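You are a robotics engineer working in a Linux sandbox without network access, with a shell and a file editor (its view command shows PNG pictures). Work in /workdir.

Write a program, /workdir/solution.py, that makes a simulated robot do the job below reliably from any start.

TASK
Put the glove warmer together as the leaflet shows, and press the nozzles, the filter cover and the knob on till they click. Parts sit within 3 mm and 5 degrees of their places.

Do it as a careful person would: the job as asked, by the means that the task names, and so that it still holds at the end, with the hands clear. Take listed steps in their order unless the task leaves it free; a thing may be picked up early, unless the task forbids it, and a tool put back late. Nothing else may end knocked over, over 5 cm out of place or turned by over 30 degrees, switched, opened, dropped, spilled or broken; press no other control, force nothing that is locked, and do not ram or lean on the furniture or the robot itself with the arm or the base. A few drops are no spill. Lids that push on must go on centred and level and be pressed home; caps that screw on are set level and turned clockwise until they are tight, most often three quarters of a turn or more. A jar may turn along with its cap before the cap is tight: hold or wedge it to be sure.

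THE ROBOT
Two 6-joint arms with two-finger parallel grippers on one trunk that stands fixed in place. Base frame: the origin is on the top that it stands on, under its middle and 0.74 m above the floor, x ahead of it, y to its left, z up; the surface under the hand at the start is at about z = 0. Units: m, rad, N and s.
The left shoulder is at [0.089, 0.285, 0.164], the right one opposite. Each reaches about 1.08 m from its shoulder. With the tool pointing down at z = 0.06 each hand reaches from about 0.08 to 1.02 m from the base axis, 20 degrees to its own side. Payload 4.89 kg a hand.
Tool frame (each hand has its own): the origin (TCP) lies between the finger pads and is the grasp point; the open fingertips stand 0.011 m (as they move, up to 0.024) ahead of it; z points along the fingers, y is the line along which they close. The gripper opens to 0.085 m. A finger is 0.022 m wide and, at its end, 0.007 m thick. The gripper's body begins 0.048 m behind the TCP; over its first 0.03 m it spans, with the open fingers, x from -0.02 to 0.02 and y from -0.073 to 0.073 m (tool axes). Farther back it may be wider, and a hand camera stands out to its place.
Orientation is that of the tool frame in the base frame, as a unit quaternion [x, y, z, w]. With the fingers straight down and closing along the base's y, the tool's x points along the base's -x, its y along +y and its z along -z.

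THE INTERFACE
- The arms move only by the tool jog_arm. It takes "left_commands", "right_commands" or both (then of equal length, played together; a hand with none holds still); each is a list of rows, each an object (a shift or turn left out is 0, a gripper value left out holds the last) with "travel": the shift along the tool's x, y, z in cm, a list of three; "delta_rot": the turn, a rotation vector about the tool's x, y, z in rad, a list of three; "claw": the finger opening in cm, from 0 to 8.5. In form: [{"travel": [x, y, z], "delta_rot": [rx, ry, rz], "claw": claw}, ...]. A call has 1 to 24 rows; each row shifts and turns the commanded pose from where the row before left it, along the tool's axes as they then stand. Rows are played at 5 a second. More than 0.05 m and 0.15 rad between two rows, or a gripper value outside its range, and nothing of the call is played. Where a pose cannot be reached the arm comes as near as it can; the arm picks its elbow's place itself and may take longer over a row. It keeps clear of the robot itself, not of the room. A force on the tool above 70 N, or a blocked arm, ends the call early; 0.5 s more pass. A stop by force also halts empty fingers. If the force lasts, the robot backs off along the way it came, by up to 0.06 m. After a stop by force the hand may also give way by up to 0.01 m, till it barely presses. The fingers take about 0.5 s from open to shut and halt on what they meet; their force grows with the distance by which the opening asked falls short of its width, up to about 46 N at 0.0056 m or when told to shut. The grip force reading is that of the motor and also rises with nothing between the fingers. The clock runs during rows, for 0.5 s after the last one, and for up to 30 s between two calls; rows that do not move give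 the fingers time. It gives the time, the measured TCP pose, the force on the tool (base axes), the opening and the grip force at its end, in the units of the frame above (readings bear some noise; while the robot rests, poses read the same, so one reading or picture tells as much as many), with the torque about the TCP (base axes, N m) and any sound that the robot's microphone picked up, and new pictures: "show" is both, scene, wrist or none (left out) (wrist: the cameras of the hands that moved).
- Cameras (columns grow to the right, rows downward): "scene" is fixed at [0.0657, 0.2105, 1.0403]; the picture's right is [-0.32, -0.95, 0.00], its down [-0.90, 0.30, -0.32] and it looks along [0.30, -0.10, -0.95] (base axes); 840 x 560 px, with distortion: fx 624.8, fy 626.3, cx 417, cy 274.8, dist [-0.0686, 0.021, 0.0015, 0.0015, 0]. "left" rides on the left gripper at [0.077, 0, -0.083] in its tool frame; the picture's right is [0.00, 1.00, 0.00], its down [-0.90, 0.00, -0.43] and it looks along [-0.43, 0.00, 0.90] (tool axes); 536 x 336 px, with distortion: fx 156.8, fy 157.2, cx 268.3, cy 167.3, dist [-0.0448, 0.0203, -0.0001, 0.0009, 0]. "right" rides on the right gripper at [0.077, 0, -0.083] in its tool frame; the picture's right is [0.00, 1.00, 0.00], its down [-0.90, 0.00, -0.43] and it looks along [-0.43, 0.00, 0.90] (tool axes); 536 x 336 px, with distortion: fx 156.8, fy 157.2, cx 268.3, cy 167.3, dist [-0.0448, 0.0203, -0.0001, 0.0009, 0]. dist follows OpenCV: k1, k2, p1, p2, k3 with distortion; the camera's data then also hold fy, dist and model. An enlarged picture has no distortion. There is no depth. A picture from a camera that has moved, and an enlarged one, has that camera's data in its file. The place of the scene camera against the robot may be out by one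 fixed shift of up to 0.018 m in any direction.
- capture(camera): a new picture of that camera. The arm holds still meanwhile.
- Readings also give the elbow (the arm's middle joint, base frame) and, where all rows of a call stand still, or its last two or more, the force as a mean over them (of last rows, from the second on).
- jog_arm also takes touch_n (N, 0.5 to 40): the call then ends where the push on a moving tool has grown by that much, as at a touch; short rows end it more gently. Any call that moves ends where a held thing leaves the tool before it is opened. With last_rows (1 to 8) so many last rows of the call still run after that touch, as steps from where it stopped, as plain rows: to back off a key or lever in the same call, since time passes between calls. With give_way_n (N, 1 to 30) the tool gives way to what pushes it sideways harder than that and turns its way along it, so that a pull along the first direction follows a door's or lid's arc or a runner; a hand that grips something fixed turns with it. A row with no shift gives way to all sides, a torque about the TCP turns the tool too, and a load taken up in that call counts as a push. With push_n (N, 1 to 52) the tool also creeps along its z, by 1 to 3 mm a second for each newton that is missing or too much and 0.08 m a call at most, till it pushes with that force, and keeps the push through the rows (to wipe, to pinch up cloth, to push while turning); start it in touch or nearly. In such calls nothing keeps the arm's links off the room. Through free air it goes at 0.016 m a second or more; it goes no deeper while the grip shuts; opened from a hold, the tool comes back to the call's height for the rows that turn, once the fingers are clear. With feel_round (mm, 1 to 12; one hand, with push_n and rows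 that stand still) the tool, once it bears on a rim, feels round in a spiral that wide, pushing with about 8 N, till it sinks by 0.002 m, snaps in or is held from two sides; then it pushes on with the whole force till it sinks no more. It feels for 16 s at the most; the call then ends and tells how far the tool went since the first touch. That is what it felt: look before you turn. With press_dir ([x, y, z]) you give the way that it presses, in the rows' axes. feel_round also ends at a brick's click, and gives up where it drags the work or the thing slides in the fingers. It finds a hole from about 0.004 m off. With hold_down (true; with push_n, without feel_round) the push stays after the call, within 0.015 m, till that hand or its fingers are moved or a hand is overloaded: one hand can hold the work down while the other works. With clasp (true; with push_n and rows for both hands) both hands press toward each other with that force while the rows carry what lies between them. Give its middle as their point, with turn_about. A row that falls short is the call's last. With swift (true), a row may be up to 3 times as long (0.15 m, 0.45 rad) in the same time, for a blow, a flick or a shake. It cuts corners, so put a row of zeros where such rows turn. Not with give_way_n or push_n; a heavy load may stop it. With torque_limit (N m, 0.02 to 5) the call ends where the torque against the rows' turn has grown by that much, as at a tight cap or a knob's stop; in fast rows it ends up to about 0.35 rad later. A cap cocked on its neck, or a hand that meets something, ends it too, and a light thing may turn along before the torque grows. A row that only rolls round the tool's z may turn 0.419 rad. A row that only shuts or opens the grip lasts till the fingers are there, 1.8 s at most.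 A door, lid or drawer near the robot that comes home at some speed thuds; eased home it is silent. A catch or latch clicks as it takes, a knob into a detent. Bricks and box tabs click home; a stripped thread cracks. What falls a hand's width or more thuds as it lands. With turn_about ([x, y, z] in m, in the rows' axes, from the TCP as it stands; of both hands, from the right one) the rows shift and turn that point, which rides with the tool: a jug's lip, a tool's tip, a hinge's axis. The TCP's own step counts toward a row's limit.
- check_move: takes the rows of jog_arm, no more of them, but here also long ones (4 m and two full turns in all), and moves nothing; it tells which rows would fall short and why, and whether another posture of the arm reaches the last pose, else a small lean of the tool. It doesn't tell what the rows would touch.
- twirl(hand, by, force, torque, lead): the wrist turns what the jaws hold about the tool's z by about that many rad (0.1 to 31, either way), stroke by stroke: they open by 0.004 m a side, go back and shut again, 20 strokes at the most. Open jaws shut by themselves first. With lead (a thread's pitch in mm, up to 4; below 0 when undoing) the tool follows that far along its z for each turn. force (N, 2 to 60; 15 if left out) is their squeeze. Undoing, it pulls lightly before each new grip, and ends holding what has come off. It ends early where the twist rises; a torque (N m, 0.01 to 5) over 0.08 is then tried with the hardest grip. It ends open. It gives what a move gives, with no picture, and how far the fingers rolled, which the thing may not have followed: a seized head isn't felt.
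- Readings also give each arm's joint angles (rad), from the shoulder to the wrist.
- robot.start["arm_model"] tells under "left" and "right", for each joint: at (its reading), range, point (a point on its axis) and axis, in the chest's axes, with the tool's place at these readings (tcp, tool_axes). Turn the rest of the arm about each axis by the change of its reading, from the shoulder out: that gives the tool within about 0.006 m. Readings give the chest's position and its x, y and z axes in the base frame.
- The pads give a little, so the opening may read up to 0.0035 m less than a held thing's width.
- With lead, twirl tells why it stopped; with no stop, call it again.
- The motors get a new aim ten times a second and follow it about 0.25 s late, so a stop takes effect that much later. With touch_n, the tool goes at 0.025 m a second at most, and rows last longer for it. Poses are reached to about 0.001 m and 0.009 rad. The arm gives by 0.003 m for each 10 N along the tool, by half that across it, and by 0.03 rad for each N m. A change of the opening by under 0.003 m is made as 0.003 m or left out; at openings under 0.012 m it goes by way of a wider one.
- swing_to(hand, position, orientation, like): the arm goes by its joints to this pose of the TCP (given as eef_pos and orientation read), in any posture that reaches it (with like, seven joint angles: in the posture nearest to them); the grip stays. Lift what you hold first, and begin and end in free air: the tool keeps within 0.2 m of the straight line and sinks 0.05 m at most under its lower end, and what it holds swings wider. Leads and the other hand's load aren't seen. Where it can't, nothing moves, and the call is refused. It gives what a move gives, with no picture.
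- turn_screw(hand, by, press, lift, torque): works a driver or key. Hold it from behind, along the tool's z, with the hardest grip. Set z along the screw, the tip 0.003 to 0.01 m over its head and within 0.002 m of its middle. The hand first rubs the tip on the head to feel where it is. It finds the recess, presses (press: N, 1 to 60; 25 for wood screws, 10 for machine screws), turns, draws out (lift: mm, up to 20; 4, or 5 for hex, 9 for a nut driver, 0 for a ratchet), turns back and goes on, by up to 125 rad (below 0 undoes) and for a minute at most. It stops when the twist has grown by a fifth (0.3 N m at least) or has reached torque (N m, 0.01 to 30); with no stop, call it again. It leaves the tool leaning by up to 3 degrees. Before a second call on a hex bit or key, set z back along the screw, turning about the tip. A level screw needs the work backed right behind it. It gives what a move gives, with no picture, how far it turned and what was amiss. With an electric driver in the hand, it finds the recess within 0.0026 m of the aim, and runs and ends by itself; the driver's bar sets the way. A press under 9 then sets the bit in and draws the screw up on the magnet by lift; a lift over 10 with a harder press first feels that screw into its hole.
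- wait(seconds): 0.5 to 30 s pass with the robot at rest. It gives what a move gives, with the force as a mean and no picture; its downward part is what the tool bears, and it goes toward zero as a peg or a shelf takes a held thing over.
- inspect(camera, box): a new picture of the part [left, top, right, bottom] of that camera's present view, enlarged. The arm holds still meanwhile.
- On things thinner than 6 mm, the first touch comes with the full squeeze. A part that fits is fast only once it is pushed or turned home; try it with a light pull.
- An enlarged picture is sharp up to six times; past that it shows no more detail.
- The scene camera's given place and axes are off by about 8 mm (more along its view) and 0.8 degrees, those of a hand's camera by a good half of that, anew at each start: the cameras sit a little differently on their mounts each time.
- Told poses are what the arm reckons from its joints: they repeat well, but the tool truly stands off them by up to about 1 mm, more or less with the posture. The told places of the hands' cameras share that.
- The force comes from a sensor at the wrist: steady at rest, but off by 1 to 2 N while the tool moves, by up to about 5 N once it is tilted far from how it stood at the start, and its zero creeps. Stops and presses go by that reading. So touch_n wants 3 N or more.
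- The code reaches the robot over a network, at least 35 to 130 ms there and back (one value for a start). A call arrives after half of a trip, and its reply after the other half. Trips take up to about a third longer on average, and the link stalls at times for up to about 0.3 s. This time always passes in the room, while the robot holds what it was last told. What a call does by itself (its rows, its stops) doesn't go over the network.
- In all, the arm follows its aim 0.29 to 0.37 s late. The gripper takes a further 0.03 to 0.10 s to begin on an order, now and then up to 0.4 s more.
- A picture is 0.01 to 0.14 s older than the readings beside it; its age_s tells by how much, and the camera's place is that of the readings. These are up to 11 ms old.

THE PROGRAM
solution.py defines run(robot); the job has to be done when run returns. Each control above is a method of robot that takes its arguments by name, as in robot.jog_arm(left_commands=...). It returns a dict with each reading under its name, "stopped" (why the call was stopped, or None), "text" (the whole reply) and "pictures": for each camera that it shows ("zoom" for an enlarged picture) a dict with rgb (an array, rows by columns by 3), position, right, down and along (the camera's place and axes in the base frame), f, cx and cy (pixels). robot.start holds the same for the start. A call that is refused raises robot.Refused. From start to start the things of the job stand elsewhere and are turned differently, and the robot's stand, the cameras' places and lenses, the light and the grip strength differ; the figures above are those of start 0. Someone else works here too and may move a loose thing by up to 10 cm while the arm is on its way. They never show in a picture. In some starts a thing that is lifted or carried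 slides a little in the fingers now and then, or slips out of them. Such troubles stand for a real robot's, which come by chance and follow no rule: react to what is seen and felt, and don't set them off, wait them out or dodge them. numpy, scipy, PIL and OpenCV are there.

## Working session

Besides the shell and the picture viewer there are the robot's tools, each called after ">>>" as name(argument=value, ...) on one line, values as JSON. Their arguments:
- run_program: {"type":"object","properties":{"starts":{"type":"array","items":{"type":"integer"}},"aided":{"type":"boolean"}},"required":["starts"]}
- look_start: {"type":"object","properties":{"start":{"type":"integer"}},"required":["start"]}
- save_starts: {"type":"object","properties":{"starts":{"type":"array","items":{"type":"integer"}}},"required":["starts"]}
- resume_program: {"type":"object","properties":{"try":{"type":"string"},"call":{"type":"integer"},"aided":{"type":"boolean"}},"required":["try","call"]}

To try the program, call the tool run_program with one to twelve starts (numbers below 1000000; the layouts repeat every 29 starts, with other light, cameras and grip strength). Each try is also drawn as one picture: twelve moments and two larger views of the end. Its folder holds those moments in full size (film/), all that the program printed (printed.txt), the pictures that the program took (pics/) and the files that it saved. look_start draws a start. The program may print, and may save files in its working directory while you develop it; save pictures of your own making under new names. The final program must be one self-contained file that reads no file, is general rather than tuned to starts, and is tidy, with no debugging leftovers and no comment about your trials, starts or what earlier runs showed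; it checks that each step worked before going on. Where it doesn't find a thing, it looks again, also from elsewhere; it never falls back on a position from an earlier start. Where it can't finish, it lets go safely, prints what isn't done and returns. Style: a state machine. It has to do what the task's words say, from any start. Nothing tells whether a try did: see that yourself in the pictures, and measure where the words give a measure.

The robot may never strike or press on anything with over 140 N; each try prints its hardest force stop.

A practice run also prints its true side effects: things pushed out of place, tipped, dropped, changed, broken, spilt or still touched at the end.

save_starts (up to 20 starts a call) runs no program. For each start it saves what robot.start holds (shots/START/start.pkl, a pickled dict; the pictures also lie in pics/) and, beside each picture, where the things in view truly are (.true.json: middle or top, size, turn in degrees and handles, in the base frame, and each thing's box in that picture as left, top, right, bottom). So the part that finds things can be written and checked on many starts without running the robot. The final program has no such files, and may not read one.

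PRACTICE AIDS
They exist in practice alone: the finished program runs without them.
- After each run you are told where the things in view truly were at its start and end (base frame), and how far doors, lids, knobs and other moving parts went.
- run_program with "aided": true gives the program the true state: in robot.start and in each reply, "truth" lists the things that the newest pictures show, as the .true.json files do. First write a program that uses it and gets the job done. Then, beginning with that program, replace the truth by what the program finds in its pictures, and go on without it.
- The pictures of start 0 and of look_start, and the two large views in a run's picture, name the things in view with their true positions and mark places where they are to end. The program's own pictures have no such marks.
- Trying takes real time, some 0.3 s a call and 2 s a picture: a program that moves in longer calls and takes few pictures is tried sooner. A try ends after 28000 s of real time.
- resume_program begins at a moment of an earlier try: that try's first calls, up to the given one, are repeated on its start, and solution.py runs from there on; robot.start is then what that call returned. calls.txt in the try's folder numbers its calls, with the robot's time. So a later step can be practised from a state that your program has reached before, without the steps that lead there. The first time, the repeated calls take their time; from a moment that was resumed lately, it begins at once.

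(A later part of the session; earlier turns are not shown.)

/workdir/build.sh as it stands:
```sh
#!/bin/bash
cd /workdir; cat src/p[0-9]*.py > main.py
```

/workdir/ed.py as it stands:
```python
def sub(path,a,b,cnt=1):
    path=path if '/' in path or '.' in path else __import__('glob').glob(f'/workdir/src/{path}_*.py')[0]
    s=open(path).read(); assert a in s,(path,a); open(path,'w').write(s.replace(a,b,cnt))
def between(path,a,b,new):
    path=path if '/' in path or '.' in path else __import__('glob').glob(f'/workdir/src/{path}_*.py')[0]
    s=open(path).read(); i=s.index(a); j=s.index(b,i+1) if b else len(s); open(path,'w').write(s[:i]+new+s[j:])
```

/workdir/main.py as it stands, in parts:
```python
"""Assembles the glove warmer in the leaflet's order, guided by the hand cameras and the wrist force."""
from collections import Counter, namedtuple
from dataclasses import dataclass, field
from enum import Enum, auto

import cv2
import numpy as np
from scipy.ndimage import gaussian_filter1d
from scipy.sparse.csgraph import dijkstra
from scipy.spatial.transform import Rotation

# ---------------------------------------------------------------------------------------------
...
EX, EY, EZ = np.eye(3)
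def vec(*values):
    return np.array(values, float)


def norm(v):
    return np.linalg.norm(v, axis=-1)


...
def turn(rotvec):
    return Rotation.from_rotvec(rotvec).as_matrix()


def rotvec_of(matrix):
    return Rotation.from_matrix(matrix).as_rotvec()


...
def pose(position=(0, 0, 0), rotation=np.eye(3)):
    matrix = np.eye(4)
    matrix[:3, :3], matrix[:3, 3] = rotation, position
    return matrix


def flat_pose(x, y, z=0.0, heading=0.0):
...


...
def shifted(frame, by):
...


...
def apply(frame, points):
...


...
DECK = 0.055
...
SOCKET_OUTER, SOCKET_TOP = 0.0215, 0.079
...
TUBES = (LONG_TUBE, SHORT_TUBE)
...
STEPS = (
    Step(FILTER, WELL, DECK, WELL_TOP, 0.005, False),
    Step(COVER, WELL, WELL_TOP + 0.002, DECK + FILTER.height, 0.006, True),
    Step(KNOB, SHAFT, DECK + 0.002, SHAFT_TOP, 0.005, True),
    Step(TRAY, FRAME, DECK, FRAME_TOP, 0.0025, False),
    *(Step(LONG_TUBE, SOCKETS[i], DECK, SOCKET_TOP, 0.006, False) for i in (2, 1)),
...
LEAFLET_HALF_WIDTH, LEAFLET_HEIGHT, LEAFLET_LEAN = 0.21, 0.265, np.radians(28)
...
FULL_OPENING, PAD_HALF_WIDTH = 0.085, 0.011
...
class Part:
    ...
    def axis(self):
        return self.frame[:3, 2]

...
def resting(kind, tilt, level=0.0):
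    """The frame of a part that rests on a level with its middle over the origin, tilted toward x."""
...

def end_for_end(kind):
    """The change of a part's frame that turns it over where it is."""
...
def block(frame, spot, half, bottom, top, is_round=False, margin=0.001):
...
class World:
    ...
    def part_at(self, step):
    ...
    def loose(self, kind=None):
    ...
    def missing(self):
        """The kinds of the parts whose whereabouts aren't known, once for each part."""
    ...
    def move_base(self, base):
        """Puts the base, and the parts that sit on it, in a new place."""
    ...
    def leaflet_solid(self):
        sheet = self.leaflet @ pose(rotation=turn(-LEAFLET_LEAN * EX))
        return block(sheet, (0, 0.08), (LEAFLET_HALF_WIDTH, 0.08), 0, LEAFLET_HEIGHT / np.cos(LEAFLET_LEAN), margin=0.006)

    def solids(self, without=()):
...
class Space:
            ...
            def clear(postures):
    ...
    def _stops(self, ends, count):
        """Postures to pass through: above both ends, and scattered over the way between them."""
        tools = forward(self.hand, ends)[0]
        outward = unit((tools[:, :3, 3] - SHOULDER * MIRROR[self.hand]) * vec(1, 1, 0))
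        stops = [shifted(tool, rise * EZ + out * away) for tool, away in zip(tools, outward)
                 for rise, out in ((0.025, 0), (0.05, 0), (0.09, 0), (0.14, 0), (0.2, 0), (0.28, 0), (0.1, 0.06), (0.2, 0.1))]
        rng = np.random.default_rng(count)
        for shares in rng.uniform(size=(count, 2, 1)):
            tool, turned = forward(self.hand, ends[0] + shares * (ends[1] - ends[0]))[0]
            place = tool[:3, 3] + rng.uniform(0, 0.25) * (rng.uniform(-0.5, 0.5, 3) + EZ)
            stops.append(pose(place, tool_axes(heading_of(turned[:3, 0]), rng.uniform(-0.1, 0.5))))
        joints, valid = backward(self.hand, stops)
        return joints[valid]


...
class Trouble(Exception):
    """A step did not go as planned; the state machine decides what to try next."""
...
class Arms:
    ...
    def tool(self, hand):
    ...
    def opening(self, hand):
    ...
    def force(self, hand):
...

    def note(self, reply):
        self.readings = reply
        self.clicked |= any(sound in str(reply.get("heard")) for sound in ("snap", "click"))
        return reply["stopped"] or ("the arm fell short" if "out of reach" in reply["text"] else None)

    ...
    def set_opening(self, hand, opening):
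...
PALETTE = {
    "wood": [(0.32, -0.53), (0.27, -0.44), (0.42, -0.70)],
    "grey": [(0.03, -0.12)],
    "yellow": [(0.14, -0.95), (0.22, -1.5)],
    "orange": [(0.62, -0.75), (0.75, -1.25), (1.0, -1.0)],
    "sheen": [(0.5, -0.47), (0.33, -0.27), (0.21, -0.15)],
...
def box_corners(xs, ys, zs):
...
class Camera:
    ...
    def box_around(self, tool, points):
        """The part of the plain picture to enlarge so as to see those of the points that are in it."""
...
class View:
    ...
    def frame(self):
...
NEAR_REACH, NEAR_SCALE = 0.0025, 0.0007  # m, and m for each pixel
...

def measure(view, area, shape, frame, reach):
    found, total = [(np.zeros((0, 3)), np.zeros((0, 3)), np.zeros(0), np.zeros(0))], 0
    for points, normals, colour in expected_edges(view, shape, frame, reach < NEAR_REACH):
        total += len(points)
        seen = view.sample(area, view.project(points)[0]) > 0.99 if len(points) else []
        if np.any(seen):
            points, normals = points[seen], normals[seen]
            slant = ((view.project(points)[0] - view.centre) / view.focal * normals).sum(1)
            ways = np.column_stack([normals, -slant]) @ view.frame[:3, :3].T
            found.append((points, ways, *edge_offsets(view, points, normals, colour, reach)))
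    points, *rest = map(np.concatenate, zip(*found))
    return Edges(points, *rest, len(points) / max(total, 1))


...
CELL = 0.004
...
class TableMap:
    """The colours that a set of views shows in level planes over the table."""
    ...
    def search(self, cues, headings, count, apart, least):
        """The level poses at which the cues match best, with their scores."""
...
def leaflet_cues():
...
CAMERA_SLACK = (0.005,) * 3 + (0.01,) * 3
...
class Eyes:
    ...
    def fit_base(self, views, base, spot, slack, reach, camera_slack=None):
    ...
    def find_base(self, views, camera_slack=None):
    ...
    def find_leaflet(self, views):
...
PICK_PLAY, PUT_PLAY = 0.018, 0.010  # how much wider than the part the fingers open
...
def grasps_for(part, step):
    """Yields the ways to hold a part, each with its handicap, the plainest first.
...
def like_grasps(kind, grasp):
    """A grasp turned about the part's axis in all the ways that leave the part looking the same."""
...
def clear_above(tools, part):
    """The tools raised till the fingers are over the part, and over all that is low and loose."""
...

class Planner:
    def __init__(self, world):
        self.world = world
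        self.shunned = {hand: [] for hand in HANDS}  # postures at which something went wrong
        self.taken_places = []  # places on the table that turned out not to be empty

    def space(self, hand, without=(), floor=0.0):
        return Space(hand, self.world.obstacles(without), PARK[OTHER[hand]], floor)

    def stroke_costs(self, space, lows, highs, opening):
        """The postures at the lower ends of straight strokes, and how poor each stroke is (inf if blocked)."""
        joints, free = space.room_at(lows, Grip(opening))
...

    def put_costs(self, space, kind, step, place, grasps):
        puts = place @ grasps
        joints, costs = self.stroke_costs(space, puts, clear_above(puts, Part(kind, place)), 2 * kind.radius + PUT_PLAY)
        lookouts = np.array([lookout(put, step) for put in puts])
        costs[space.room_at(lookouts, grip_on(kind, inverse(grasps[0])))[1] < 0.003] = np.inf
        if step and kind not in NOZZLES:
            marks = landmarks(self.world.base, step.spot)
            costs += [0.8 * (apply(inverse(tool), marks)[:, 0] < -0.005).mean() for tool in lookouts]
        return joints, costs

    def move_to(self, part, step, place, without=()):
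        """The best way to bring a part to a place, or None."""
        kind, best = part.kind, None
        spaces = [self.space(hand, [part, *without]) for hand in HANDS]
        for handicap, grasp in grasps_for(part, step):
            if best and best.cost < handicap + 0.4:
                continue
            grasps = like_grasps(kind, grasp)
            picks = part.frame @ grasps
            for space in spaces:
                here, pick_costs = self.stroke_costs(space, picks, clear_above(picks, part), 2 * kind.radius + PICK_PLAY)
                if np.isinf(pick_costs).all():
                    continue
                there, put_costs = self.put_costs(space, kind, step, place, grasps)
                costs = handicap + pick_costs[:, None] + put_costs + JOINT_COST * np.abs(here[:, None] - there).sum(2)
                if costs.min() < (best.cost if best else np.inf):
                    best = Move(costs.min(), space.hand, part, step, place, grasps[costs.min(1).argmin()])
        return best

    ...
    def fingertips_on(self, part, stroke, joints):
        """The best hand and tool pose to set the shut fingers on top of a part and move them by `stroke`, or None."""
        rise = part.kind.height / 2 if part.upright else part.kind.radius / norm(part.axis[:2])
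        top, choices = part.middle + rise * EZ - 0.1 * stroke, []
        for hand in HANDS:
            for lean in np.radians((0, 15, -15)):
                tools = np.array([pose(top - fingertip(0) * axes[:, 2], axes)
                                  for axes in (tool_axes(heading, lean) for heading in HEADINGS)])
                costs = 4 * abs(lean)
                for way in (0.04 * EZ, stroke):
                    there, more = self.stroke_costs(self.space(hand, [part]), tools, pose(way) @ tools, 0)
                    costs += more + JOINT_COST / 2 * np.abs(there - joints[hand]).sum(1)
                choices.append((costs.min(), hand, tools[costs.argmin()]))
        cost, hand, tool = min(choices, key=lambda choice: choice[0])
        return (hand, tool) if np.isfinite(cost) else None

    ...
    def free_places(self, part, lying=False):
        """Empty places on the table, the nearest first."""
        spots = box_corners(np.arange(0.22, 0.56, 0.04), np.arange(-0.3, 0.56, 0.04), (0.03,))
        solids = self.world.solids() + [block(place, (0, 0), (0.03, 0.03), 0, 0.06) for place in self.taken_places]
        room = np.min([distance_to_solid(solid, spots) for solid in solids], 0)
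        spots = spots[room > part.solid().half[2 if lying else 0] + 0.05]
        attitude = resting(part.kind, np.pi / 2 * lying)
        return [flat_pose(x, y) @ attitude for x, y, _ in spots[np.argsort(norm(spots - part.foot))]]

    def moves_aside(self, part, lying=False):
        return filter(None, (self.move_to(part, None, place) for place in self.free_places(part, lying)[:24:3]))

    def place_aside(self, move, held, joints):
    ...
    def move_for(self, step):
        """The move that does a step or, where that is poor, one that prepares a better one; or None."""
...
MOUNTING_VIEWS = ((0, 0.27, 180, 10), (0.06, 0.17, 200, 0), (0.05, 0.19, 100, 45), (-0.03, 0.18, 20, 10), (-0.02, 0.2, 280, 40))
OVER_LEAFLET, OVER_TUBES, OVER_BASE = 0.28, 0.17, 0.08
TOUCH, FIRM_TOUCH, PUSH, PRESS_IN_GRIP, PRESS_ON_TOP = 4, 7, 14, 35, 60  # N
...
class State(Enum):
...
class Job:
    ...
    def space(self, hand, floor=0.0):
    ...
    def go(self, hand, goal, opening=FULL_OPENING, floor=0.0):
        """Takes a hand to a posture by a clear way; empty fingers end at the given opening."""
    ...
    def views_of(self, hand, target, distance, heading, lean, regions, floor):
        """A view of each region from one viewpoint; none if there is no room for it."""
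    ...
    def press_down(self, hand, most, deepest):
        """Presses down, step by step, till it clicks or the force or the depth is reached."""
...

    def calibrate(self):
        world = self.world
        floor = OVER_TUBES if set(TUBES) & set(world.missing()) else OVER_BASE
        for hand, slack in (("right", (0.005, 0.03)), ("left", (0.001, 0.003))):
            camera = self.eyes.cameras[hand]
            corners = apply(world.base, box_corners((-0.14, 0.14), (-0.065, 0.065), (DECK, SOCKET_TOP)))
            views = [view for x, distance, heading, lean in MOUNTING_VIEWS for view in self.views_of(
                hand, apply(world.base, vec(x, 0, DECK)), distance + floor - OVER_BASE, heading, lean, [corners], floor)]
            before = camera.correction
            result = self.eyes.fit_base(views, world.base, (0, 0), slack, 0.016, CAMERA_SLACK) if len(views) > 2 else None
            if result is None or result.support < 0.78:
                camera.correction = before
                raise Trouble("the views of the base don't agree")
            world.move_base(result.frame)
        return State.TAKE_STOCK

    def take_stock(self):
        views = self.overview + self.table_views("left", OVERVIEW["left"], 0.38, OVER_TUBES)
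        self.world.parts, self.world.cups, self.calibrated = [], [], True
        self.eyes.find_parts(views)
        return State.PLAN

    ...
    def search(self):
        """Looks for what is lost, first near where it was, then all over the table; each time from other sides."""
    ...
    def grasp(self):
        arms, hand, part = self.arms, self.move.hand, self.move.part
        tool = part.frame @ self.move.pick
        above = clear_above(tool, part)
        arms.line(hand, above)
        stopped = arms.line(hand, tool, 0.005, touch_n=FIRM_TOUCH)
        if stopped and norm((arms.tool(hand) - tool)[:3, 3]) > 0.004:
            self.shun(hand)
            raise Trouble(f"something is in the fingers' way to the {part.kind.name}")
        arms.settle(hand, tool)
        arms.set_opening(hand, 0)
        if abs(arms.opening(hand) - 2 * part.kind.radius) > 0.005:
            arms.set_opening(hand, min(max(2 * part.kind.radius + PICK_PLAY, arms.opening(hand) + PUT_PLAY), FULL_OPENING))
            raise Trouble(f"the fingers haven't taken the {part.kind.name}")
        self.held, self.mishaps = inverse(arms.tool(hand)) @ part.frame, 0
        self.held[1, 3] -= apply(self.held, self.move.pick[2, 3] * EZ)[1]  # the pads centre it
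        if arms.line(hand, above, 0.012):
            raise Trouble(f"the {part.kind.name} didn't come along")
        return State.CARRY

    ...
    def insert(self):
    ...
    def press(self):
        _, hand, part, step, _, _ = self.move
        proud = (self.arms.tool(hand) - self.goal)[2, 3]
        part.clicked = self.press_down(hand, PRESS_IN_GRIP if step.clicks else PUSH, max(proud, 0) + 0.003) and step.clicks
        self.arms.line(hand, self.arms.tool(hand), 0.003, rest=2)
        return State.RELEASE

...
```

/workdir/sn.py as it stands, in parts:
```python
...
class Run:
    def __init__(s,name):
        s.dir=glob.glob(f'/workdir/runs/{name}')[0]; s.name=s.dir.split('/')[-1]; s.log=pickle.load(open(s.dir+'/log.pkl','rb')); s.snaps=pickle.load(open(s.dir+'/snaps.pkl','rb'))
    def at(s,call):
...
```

```bash
cd /workdir && cat > w/b4.py <<'E'
import sys; sys.path.insert(0,'/workdir')
from sn import *
r=Run('028_start11'); c=[s['call'] for s in r.snaps if s['call']<=95][-1]; x=r.at(c); w=x.world; pl=Planner(w)
p=w.loose(COVER)[0]; print(p.frame.round(3))
if p.upright: p.frame=p.frame@end_for_end(COVER)
for hc,g in grasps_for(p,None):
    G=like_grasps(COVER,g); picks=p.frame@G; o=[]
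    for h in HANDS:
        sp=pl.space(h,[p]); pc=pl.stroke_costs(sp,picks,clear_above(picks,p),2*COVER.radius+PICK_PLAY)[1]
        o.append((h,int(np.isfinite(pc).sum()),[int(np.isfinite(pl.put_costs(sp,COVER,None,q,G)[1]).sum()) for q in pl.free_places(p,True)[:24:3]]))
    print(round(np.degrees(np.arcsin(g[2,0]))),o)
print([q[:2,3].round(2).tolist() for q in pl.free_places(p,True)[:24:3]])
t=time.time(); print(pl.move_for(STEPS[1]),time.time()-t)
E
python3 w/b4.py
```

```text
[[ 1.     0.     0.     0.423]
 [ 0.    -1.    -0.     0.497]
 [ 0.     0.    -1.     0.02 ]
 [ 0.     0.     0.     1.   ]]
0 [('left', 31, [0, 0, 0, 0, 0, 0, 0, 0]), ('right', 0, [0, 0, 0, 0, 0, 0, 0, 0])]
-10 [('left', 34, [0, 0, 0, 0, 0, 0, 0, 0]), ('right', 0, [0, 0, 0, 0, 0, 0, 0, 0])]
10 [('left', 27, [0, 0, 0, 0, 0, 0, 0, 0]), ('right', 0, [0, 0, 0, 0, 0, 0, 0, 0])]
-20 [('left', 27, [0, 0, 0, 0, 0, 0, 0, 0]), ('right', 2, [0, 0, 0, 0, 0, 0, 0, 0])]
20 [('left', 19, [0, 0, 0, 0, 0, 0, 0, 0]), ('right', 0, [0, 0, 0, 0, 0, 0, 0, 0])]
-30 [('left', 18, [0, 0, 0, 0, 0, 0, 0, 0]), ('right', 0, [0, 0, 0, 0, 0, 0, 0, 0])]
30 [('left', 16, [0, 0, 0, 0, 0, 0, 0, 0]), ('right', 0, [0, 0, 0, 0, 0, 0, 0, 0])]
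-40 [('left', 18, [0, 0, 0, 0, 0, 0, 0, 0]), ('right', 0, [0, 0, 0, 0, 0, 0, 0, 0])]
40 [('left', 15, [0, 0, 0, 0, 0, 0, 0, 0]), ('right', 0, [0, 0, 0, 0, 0, 0, 0, 0])]
-50 [('left', 15, [0, 0, 0, 0, 0, 0, 0, 0]), ('right', 0, [0, 0, 0, 0, 0, 0, 0, 0])]
-60 [('left', 14, [0, 0, 0, 0, 0, 0, 0, 0]), ('right', 0, [0, 0, 0, 0, 0, 0, 0, 0])]
60 [('left', 0, [0, 0, 0, 0, 0, 0, 0, 0]), ('right', 0, [0, 0, 0, 0, 0, 0, 0, 0])]
-70 [('left', 0, [0, 0, 0, 0, 0, 0, 0, 0]), ('right', 0, [0, 0, 0, 0, 0, 0, 2, 1])]
75 [('left', 0, [0, 0, 1, 0, 0, 4, 0, 0]), ('right', 0, [0, 0, 0, 0, 0, 5, 0, 2])]
-90 [('left', 0, [3, 1, 1, 0, 0, 8, 2, 3]), ('right', 0, [0, 0, 0, 0, 0, 8, 5, 6])]
90 [('left', 0, [1, 0, 0, 0, 2, 6, 2, 5]), ('right', 0, [0, 0, 0, 0, 0, 8, 4, 4])]
[[0.33, 0.54], [0.29, 0.5], [0.29, 0.54], [0.25, 0.54], [0.21, 0.54], [0.41, 0.22], [0.29, -0.22], [0.33, -0.26]]
None 8.56255292892456
```

```bash
cd /workdir && python3 - <<'E'
from ed import *
sub('p6','''        """Empty places on the table, the nearest first."""''','''        """Empty places on the table, the nearest first; a lying part points another way at each."""''')
sub('p6','''        attitude = resting(part.kind, np.pi / 2 * lying)
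        return [flat_pose(x, y) @ attitude for x, y, _ in spots[np.argsort(norm(spots - part.foot))]]
''','''        return [flat_pose(x, y, 0, 2.4 * lying * rank) @ resting(part.kind, np.pi / 2 * lying)
                for rank, (x, y, _) in enumerate(spots[np.argsort(norm(spots - part.foot))])]
''')
sub('p6','''        return filter(None, (self.move_to(part, None, place) for place in self.free_places(part, lying)[:24:3]))
''','''        places = self.free_places(part, lying)[:60 if lying else 24:3]
        return filter(None, (self.move_to(part, None, place) for place in places))
''')
E
./build.sh; python3 w/b4.py | tail -14 | cut -c1-200
```

```text
         2.28649899e-01],
       [-1.11419607e-16, -8.64989883e-01, -5.01789301e-01,
         5.45017893e-01],
       [-1.00000000e+00,  0.00000000e+00,  2.22044605e-16,
         2.80000000e-02],
       [ 0.00000000e+00,  0.00000000e+00,  0.00000000e+00,
         1.00000000e+00]]), pick=array([[-2.96198133e-01,  9.39692621e-01,  1.71010072e-01,
        -1.35354920e-03],
       [-8.13797681e-01, -3.42020143e-01,  4.69846310e-01,
        -3.71884587e-03],
       [ 5.00000000e-01, -1.22464680e-16,  8.66025404e-01,
        -6.74691862e-03],
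       [ 0.00000000e+00,  0.00000000e+00,  0.00000000e+00,
         1.00000000e+00]])) 10.945110082626343
```

```bash
cd /workdir && rm w/drop.json && python3 - <<'E'
from ed import *
sub('p6','''rise = part.kind.height / 2 if part.upright else part.kind.radius / norm(part.axis[:2])''','''rise = part.kind.height / 2 if abs(part.axis[2]) > 0.9 else part.kind.radius / norm(part.axis[:2])''')
E
./build.sh; awk 'length>120{print FILENAME":"FNR": "length}' src/*.py | wc -l;  awk 'length>120{print FILENAME":"FNR": "$0}' src/*.py; python3 - <<'E'
import ast,re,collections
s=open('/workdir/main.py').read(); t=ast.parse(s)
names=collections.Counter(re.findall(r'[A-Za-z_]\w*',s))
for n in ast.walk(t):
    if isinstance(n,(ast.FunctionDef,ast.ClassDef)) and names[n.name]<2 and n.name.upper() not in names: print('unused',n.name)
    if isinstance(n,ast.Name) and isinstance(n.ctx,ast.Store) and names[n.id]<2: print('unused',n.id)
    if isinstance(n,ast.FunctionDef):
        st={x.id for x in ast.walk(n) if isinstance(x,ast.Name) and isinstance(x.ctx,ast.Store)}|{a.arg for a in n.args.args}; ld={x.id for x in ast.walk(n) if isinstance(x,ast.Name) and isinstance(x.ctx,ast.Load)}
        u=st-ld-{'_','self'}
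        if u: print(n.name,u)
E
```

```text
19
src/p2_plan.py:114:         return block(sheet, (0, 0.08), (LEAFLET_HALF_WIDTH, 0.08), 0, LEAFLET_HEIGHT / np.cos(LEAFLET_LEAN), margin=0.006)
src/p2_plan.py:252:                  for rise, out in ((0.025, 0), (0.05, 0), (0.09, 0), (0.14, 0), (0.2, 0), (0.28, 0), (0.1, 0.06), (0.2, 0.1))]
src/p3_motion.py:23:         return pose(self.readings[f"{hand}_eef_pos"], Rotation.from_quat(self.readings[f"{hand}_orientation"]).as_matrix())
src/p3_motion.py:41:         return [{"travel": (100 * step[:3, 3]).tolist(), "delta_rot": rotvec_of(step[:3, :3]).tolist()} for step in steps]
src/p4_vision.py:162:             away = {name: np.min([norm(chroma - np.float32(tone)) for tone in tones], 0) for name, tones in PALETTE.items()}
src/p4_vision.py:246:         weight = np.maximum(coloured, 0.45 * (1 - inner * outer) * (strength > 2) * (reach < NEAR_REACH) * (scale < NEAR_SCALE)[:, None])
src/p4_vision.py:253:     return np.where(usable.any(1), (steps[best] + fraction / 2) * scale, np.nan), np.where(coloured[rows, best] > 0.15, 1, 0.4)
src/p4_vision.py:317: TABLE_GRID = np.stack(np.meshgrid(np.arange(-0.06, 0.72, CELL), np.arange(-0.46, 0.74, CELL), [0.0], indexing="ij"), -1)[:, :, 0]
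src/p5_eyes.py:13:           *((0.75, shift, (0.004, 0.0005, 0.006, 0.005, 0.06, 0.005), 0.008) for shift in (-0.01, -0.018, -0.026, 0.01)))
src/p5_eyes.py:74:         box = [0, 0, *camera.lens["rgb"].shape[1::-1]] if points is None else camera.box_around(self.arms.tool(hand), points)
src/p5_eyes.py:141:             tube = next(part for part in world.parts if part.step and part.kind in TUBES and part.step.spot == step.spot)
src/p5_eyes.py:185:         for frame, _ in TableMap(views, areas).search(leaflet_cues(), np.radians(np.arange(-130, -49, 2)), 1, 0.05, 0.35):
src/p6_choose.py:111:                 here, pick_costs = self.stroke_costs(space, picks, clear_above(picks, part), 2 * kind.radius + PICK_PLAY)
src/p7_job.py:13: MOUNTING_VIEWS = ((0, 0.27, 180, 10), (0.06, 0.17, 200, 0), (0.05, 0.19, 100, 45), (-0.03, 0.18, 20, 10), (-0.02, 0.2, 280, 40))
src/p7_job.py:242:             world.base, world.leaflet = self.eyes.find_base(self.overview, CAMERA_SLACK), self.eyes.find_leaflet(self.overview)
src/p7_job.py:258:                 hand, apply(world.base, vec(x, 0, DECK)), distance + floor - OVER_BASE, heading, lean, [corners], floor)]
src/p7_job.py:260:             result = self.eyes.fit_base(views, world.base, (0, 0), slack, 0.016, CAMERA_SLACK) if len(views) > 2 else None
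src/p7_job.py:355:             arms.set_opening(hand, min(max(2 * part.kind.radius + PICK_PLAY, arms.opening(hand) + PUT_PLAY), FULL_OPENING))
src/p7_job.py:422:         part.clicked = self.press_down(hand, PRESS_IN_GRIP if step.clicks else PUSH, max(proud, 0) + 0.003) and step.clicks
```

```bash
cd /workdir && cat > w/e4.py <<'E'
import sys; sys.path.insert(0,'/workdir')
from ed import *
sub('p1','''"""Assembles the glove warmer in the leaflet's order, guided by the hand cameras and the wrist force."""
''','''"""Assembles the glove warmer in the leaflet's order, guided by the hand cameras and the wrist force.

The state machine is `Job`, at the end of the file:

    WAKE > SURVEY > CALIBRATE > TAKE_STOCK > PLAN ... INSPECT > FINISH > DONE
    for each part:  PLAN > APPROACH > GRASP > CARRY > ALIGN > INSERT > PRESS > RELEASE > VERIFY > PLAN

A part that hasn't clicked gets PRESS_TOP; one that needs another grip goes by way of SET_DOWN. A state whose
check fails leads to RECOVER and back to PLAN, which may choose SEARCH, MAKE_ROOM, DIVERT or LET_GO.
"""
''')
sub('p2','''        sheet = self.leaflet @ pose(rotation=turn(-LEAFLET_LEAN * EX))
        return block(sheet, (0, 0.08), (LEAFLET_HALF_WIDTH, 0.08), 0, LEAFLET_HEIGHT / np.cos(LEAFLET_LEAN), margin=0.006)
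''','''        sheet, length = self.leaflet @ pose(rotation=turn(-LEAFLET_LEAN * EX)), LEAFLET_HEIGHT / np.cos(LEAFLET_LEAN)
        return block(sheet, (0, 0.08), (LEAFLET_HALF_WIDTH, 0.08), 0, length, margin=0.006)
''')
sub('p2','''        stops = [shifted(tool, rise * EZ + out * away) for tool, away in zip(tools, outward)
                 for rise, out in ((0.025, 0), (0.05, 0), (0.09, 0), (0.14, 0), (0.2, 0), (0.28, 0), (0.1, 0.06), (0.2, 0.1))]
''','''        offsets = (0.025, 0), (0.05, 0), (0.09, 0), (0.14, 0), (0.2, 0), (0.28, 0), (0.1, 0.06), (0.2, 0.1)
        stops = [shifted(tool, rise * EZ + out * away) for tool, away in zip(tools, outward) for rise, out in offsets]
''')
sub('p3','''        return pose(self.readings[f"{hand}_eef_pos"], Rotation.from_quat(self.readings[f"{hand}_orientation"]).as_matrix())
''','''        axes = Rotation.from_quat(self.readings[f"{hand}_orientation"]).as_matrix()
        return pose(self.readings[f"{hand}_eef_pos"], axes)
''')
sub('p3','''"delta_rot": rotvec_of(step[:3, :3]).tolist()} for step in steps]''','''"delta_rot": rotvec_of(step[:3, :3]).tolist()}
                for step in steps]''')
sub('p3','''    def note(self, reply):
''','''    def note(self, reply):
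        """Takes in a reply; returns why the arm was stopped, or None."""
''')
sub('p4','''            away = {name: np.min([norm(chroma - np.float32(tone)) for tone in tones], 0) for name, tones in PALETTE.items()}
''','''            away = {name: np.min([norm(chroma - np.float32(shade)) for shade in shades], 0)
                    for name, shades in PALETTE.items()}
''')
sub('p4','''        weight = np.maximum(coloured, 0.45 * (1 - inner * outer) * (strength > 2) * (reach < NEAR_REACH) * (scale < NEAR_SCALE)[:, None])
''','''        near = (reach < NEAR_REACH) & (scale < NEAR_SCALE)
        weight = np.maximum(coloured, 0.45 * (1 - inner * outer) * (strength > 2) * near[:, None])
''')
sub('p4','''    return np.where(usable.any(1), (steps[best] + fraction / 2) * scale, np.nan), np.where(coloured[rows, best] > 0.15, 1, 0.4)
''','''    offsets = np.where(usable.any(1), (steps[best] + fraction / 2) * scale, np.nan)
    return offsets, np.where(coloured[rows, best] > 0.15, 1, 0.4)
''')
sub('p4','''def measure(view, area, shape, frame, reach):
''','''def measure(view, area, shape, frame, reach):
    """Looks for a shape's edges in the open area of a view."""
''')
sub('p4','''TABLE_GRID = np.stack(np.meshgrid(np.arange(-0.06, 0.72, CELL), np.arange(-0.46, 0.74, CELL), [0.0], indexing="ij"), -1)[:, :, 0]
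''','''TABLE_GRID = np.array([[(x, y, 0) for y in np.arange(-0.46, 0.74, CELL)] for x in np.arange(-0.06, 0.72, CELL)])
''')
sub('p5','''          *((0.75, shift, (0.004, 0.0005, 0.006, 0.005, 0.06, 0.005), 0.008) for shift in (-0.01, -0.018, -0.026, 0.01)))
''','''          *((0.75, shift, (0.004, 0.0005, 0.006, 0.005, 0.06, 0.005), 0.008)
            for shift in (-0.01, -0.018, -0.026, 0.01)))
''')
sub('p5','''        box = [0, 0, *camera.lens["rgb"].shape[1::-1]] if points is None else camera.box_around(self.arms.tool(hand), points)
''','''        whole = [0, 0, *camera.lens["rgb"].shape[1::-1]]
        box = whole if points is None else camera.box_around(self.arms.tool(hand), points)
''')
sub('p5','''            tube = next(part for part in world.parts if part.step and part.kind in TUBES and part.step.spot == step.spot)
''','''            tube = world.part_at(next(other for other in STEPS if other.kind in TUBES and other.spot == step.spot))
''')
sub('p5','''        for frame, _ in TableMap(views, areas).search(leaflet_cues(), np.radians(np.arange(-130, -49, 2)), 1, 0.05, 0.35):
''','''        facing_robot = np.radians(np.arange(-130, -49, 2))
        for frame, _ in TableMap(views, areas).search(leaflet_cues(), facing_robot, 1, 0.05, 0.35):
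''')
sub('p6','''            picks = part.frame @ grasps
            for space in spaces:
                here, pick_costs = self.stroke_costs(space, picks, clear_above(picks, part), 2 * kind.radius + PICK_PLAY)
''','''            picks, opening = part.frame @ grasps, 2 * kind.radius + PICK_PLAY
            for space in spaces:
                here, pick_costs = self.stroke_costs(space, picks, clear_above(picks, part), opening)
''')
sub('p6','''class Planner:
''','''class Planner:
    """Chooses hands, grips and places by how much room they leave and how far the joints have to go."""

''')
sub('p6','''    def put_costs(self, space, kind, step, place, grasps):
''','''    def put_costs(self, space, kind, step, place, grasps):
        """Like `stroke_costs`, for putting a part in a place that the camera has to see first."""
''')
sub('p7','''MOUNTING_VIEWS = ((0, 0.27, 180, 10), (0.06, 0.17, 200, 0), (0.05, 0.19, 100, 45), (-0.03, 0.18, 20, 10), (-0.02, 0.2, 280, 40))
''','''MOUNTING_VIEWS = ((0, 0.27, 180, 10), (0.06, 0.17, 200, 0), (0.05, 0.19, 100, 45), (-0.03, 0.18, 20, 10),
                  (-0.02, 0.2, 280, 40))
''')
sub('p7','''            world.base, world.leaflet = self.eyes.find_base(self.overview, CAMERA_SLACK), self.eyes.find_leaflet(self.overview)
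''','''            world.base = self.eyes.find_base(self.overview, CAMERA_SLACK)
            world.leaflet = self.eyes.find_leaflet(self.overview)
''')
between('p7','''    def calibrate(self):''','''    def take_stock(self):''','''    def calibrate(self):
        """Finds how each hand's camera is mounted, from views all round the base."""
        world = self.world
        floor = OVER_TUBES if set(TUBES) & set(world.missing()) else OVER_BASE
        for hand, slack in (("right", (0.005, 0.03)), ("left", (0.001, 0.003))):
            camera, views = self.eyes.cameras[hand], []
            corners = apply(world.base, box_corners((-0.14, 0.14), (-0.065, 0.065), (DECK, SOCKET_TOP)))
            for x, distance, heading, lean in MOUNTING_VIEWS:
                target = apply(world.base, vec(x, 0, DECK))
                views += self.views_of(hand, target, distance + floor - OVER_BASE, heading, lean, [corners], floor)
            if len(views) < 3:
                raise Trouble("there is no room to look at the base")
            before = camera.correction
            result = self.eyes.fit_base(views, world.base, (0, 0), slack, 0.016, CAMERA_SLACK)
            if result.support < 0.78:
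                camera.correction = before
                raise Trouble("the views of the base don't agree")
            world.move_base(result.frame)
        return State.TAKE_STOCK

''')
sub('p7','''            arms.set_opening(hand, min(max(2 * part.kind.radius + PICK_PLAY, arms.opening(hand) + PUT_PLAY), FULL_OPENING))
''','''            arms.set_opening(hand, np.clip(arms.opening(hand) + PUT_PLAY, width + PICK_PLAY, FULL_OPENING))
''')
sub('p7','''        if abs(arms.opening(hand) - 2 * part.kind.radius) > 0.005:''','''        if abs(arms.opening(hand) - width) > 0.005:''')
sub('p7','''        tool = part.frame @ self.move.pick
        above =''','''        tool, width = part.frame @ self.move.pick, 2 * part.kind.radius
        above =''')
sub('p7','''        proud = (self.arms.tool(hand) - self.goal)[2, 3]
        part.clicked = self.press_down(hand, PRESS_IN_GRIP if step.clicks else PUSH, max(proud, 0) + 0.003) and step.clicks
''','''        proud = max((self.arms.tool(hand) - self.goal)[2, 3], 0)
        part.clicked = self.press_down(hand, PRESS_IN_GRIP if step.clicks else PUSH, proud + 0.003) and step.clicks
''')
for name,doc in dict(
 wake="Lifts both hands, and brings the arms into the posture that the planner reckons with.",
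 survey="Finds the base, the leaflet and the tall parts from above, so that the arms can keep clear of them.",
 take_stock="Finds all the parts, with the cameras as they truly sit.",
 plan="Decides what brings the job on from here.",
 approach="Brings the hand over the part, and checks that it and all round it are where they were.",
 grasp="Takes the part and lifts it; the opening tells whether it is held.",
 carry="Takes the part to where the camera sees its place.",
 align="Measures the place and the part in one camera, so that the camera's own errors cancel.",
 insert="Lowers the part into its place by touch; the depth tells whether it has entered.",
 set_down="Stands or lays the part on the table.",
 press="Presses the part home while it is still held.",
 release="Lets go and lifts the hand clear.",
 verify="Looks whether the part has stayed where it was put.",
 press_top="Presses a part that hasn't clicked yet with the shut fingers.",
 inspect="Takes a last look at the whole.",
 finish="Tells how far the job has got, lets go of what is held, and parks the hands.").items():
    sub('p7',f'    def {name}(self):\n',f'    def {name}(self):\n        """{doc}"""\n')
E
python3 w/e4.py && ./build.sh && awk 'length>120{print FILENAME":"FNR": "$0}' src/*.py; python3 -c "
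import main,numpy as np
g=np.stack(np.meshgrid(np.arange(-0.06, 0.72, .004), np.arange(-0.46, 0.74, .004), [0.0], indexing='ij'), -1)[:, :, 0]
print(np.array_equal(g,main.TABLE_GRID))"; cat pr.sh; ls w/drop.json
```

```text
True
#!/bin/bash
for d in /workdir/runs/$1*; do echo "##### $d"; grep -v '^\s*$' $d/log.txt | if [ -n "$2" ]; then grep -E "$2"; else cat; fi; donels: cannot access 'w/drop.json': No such file or directory
```

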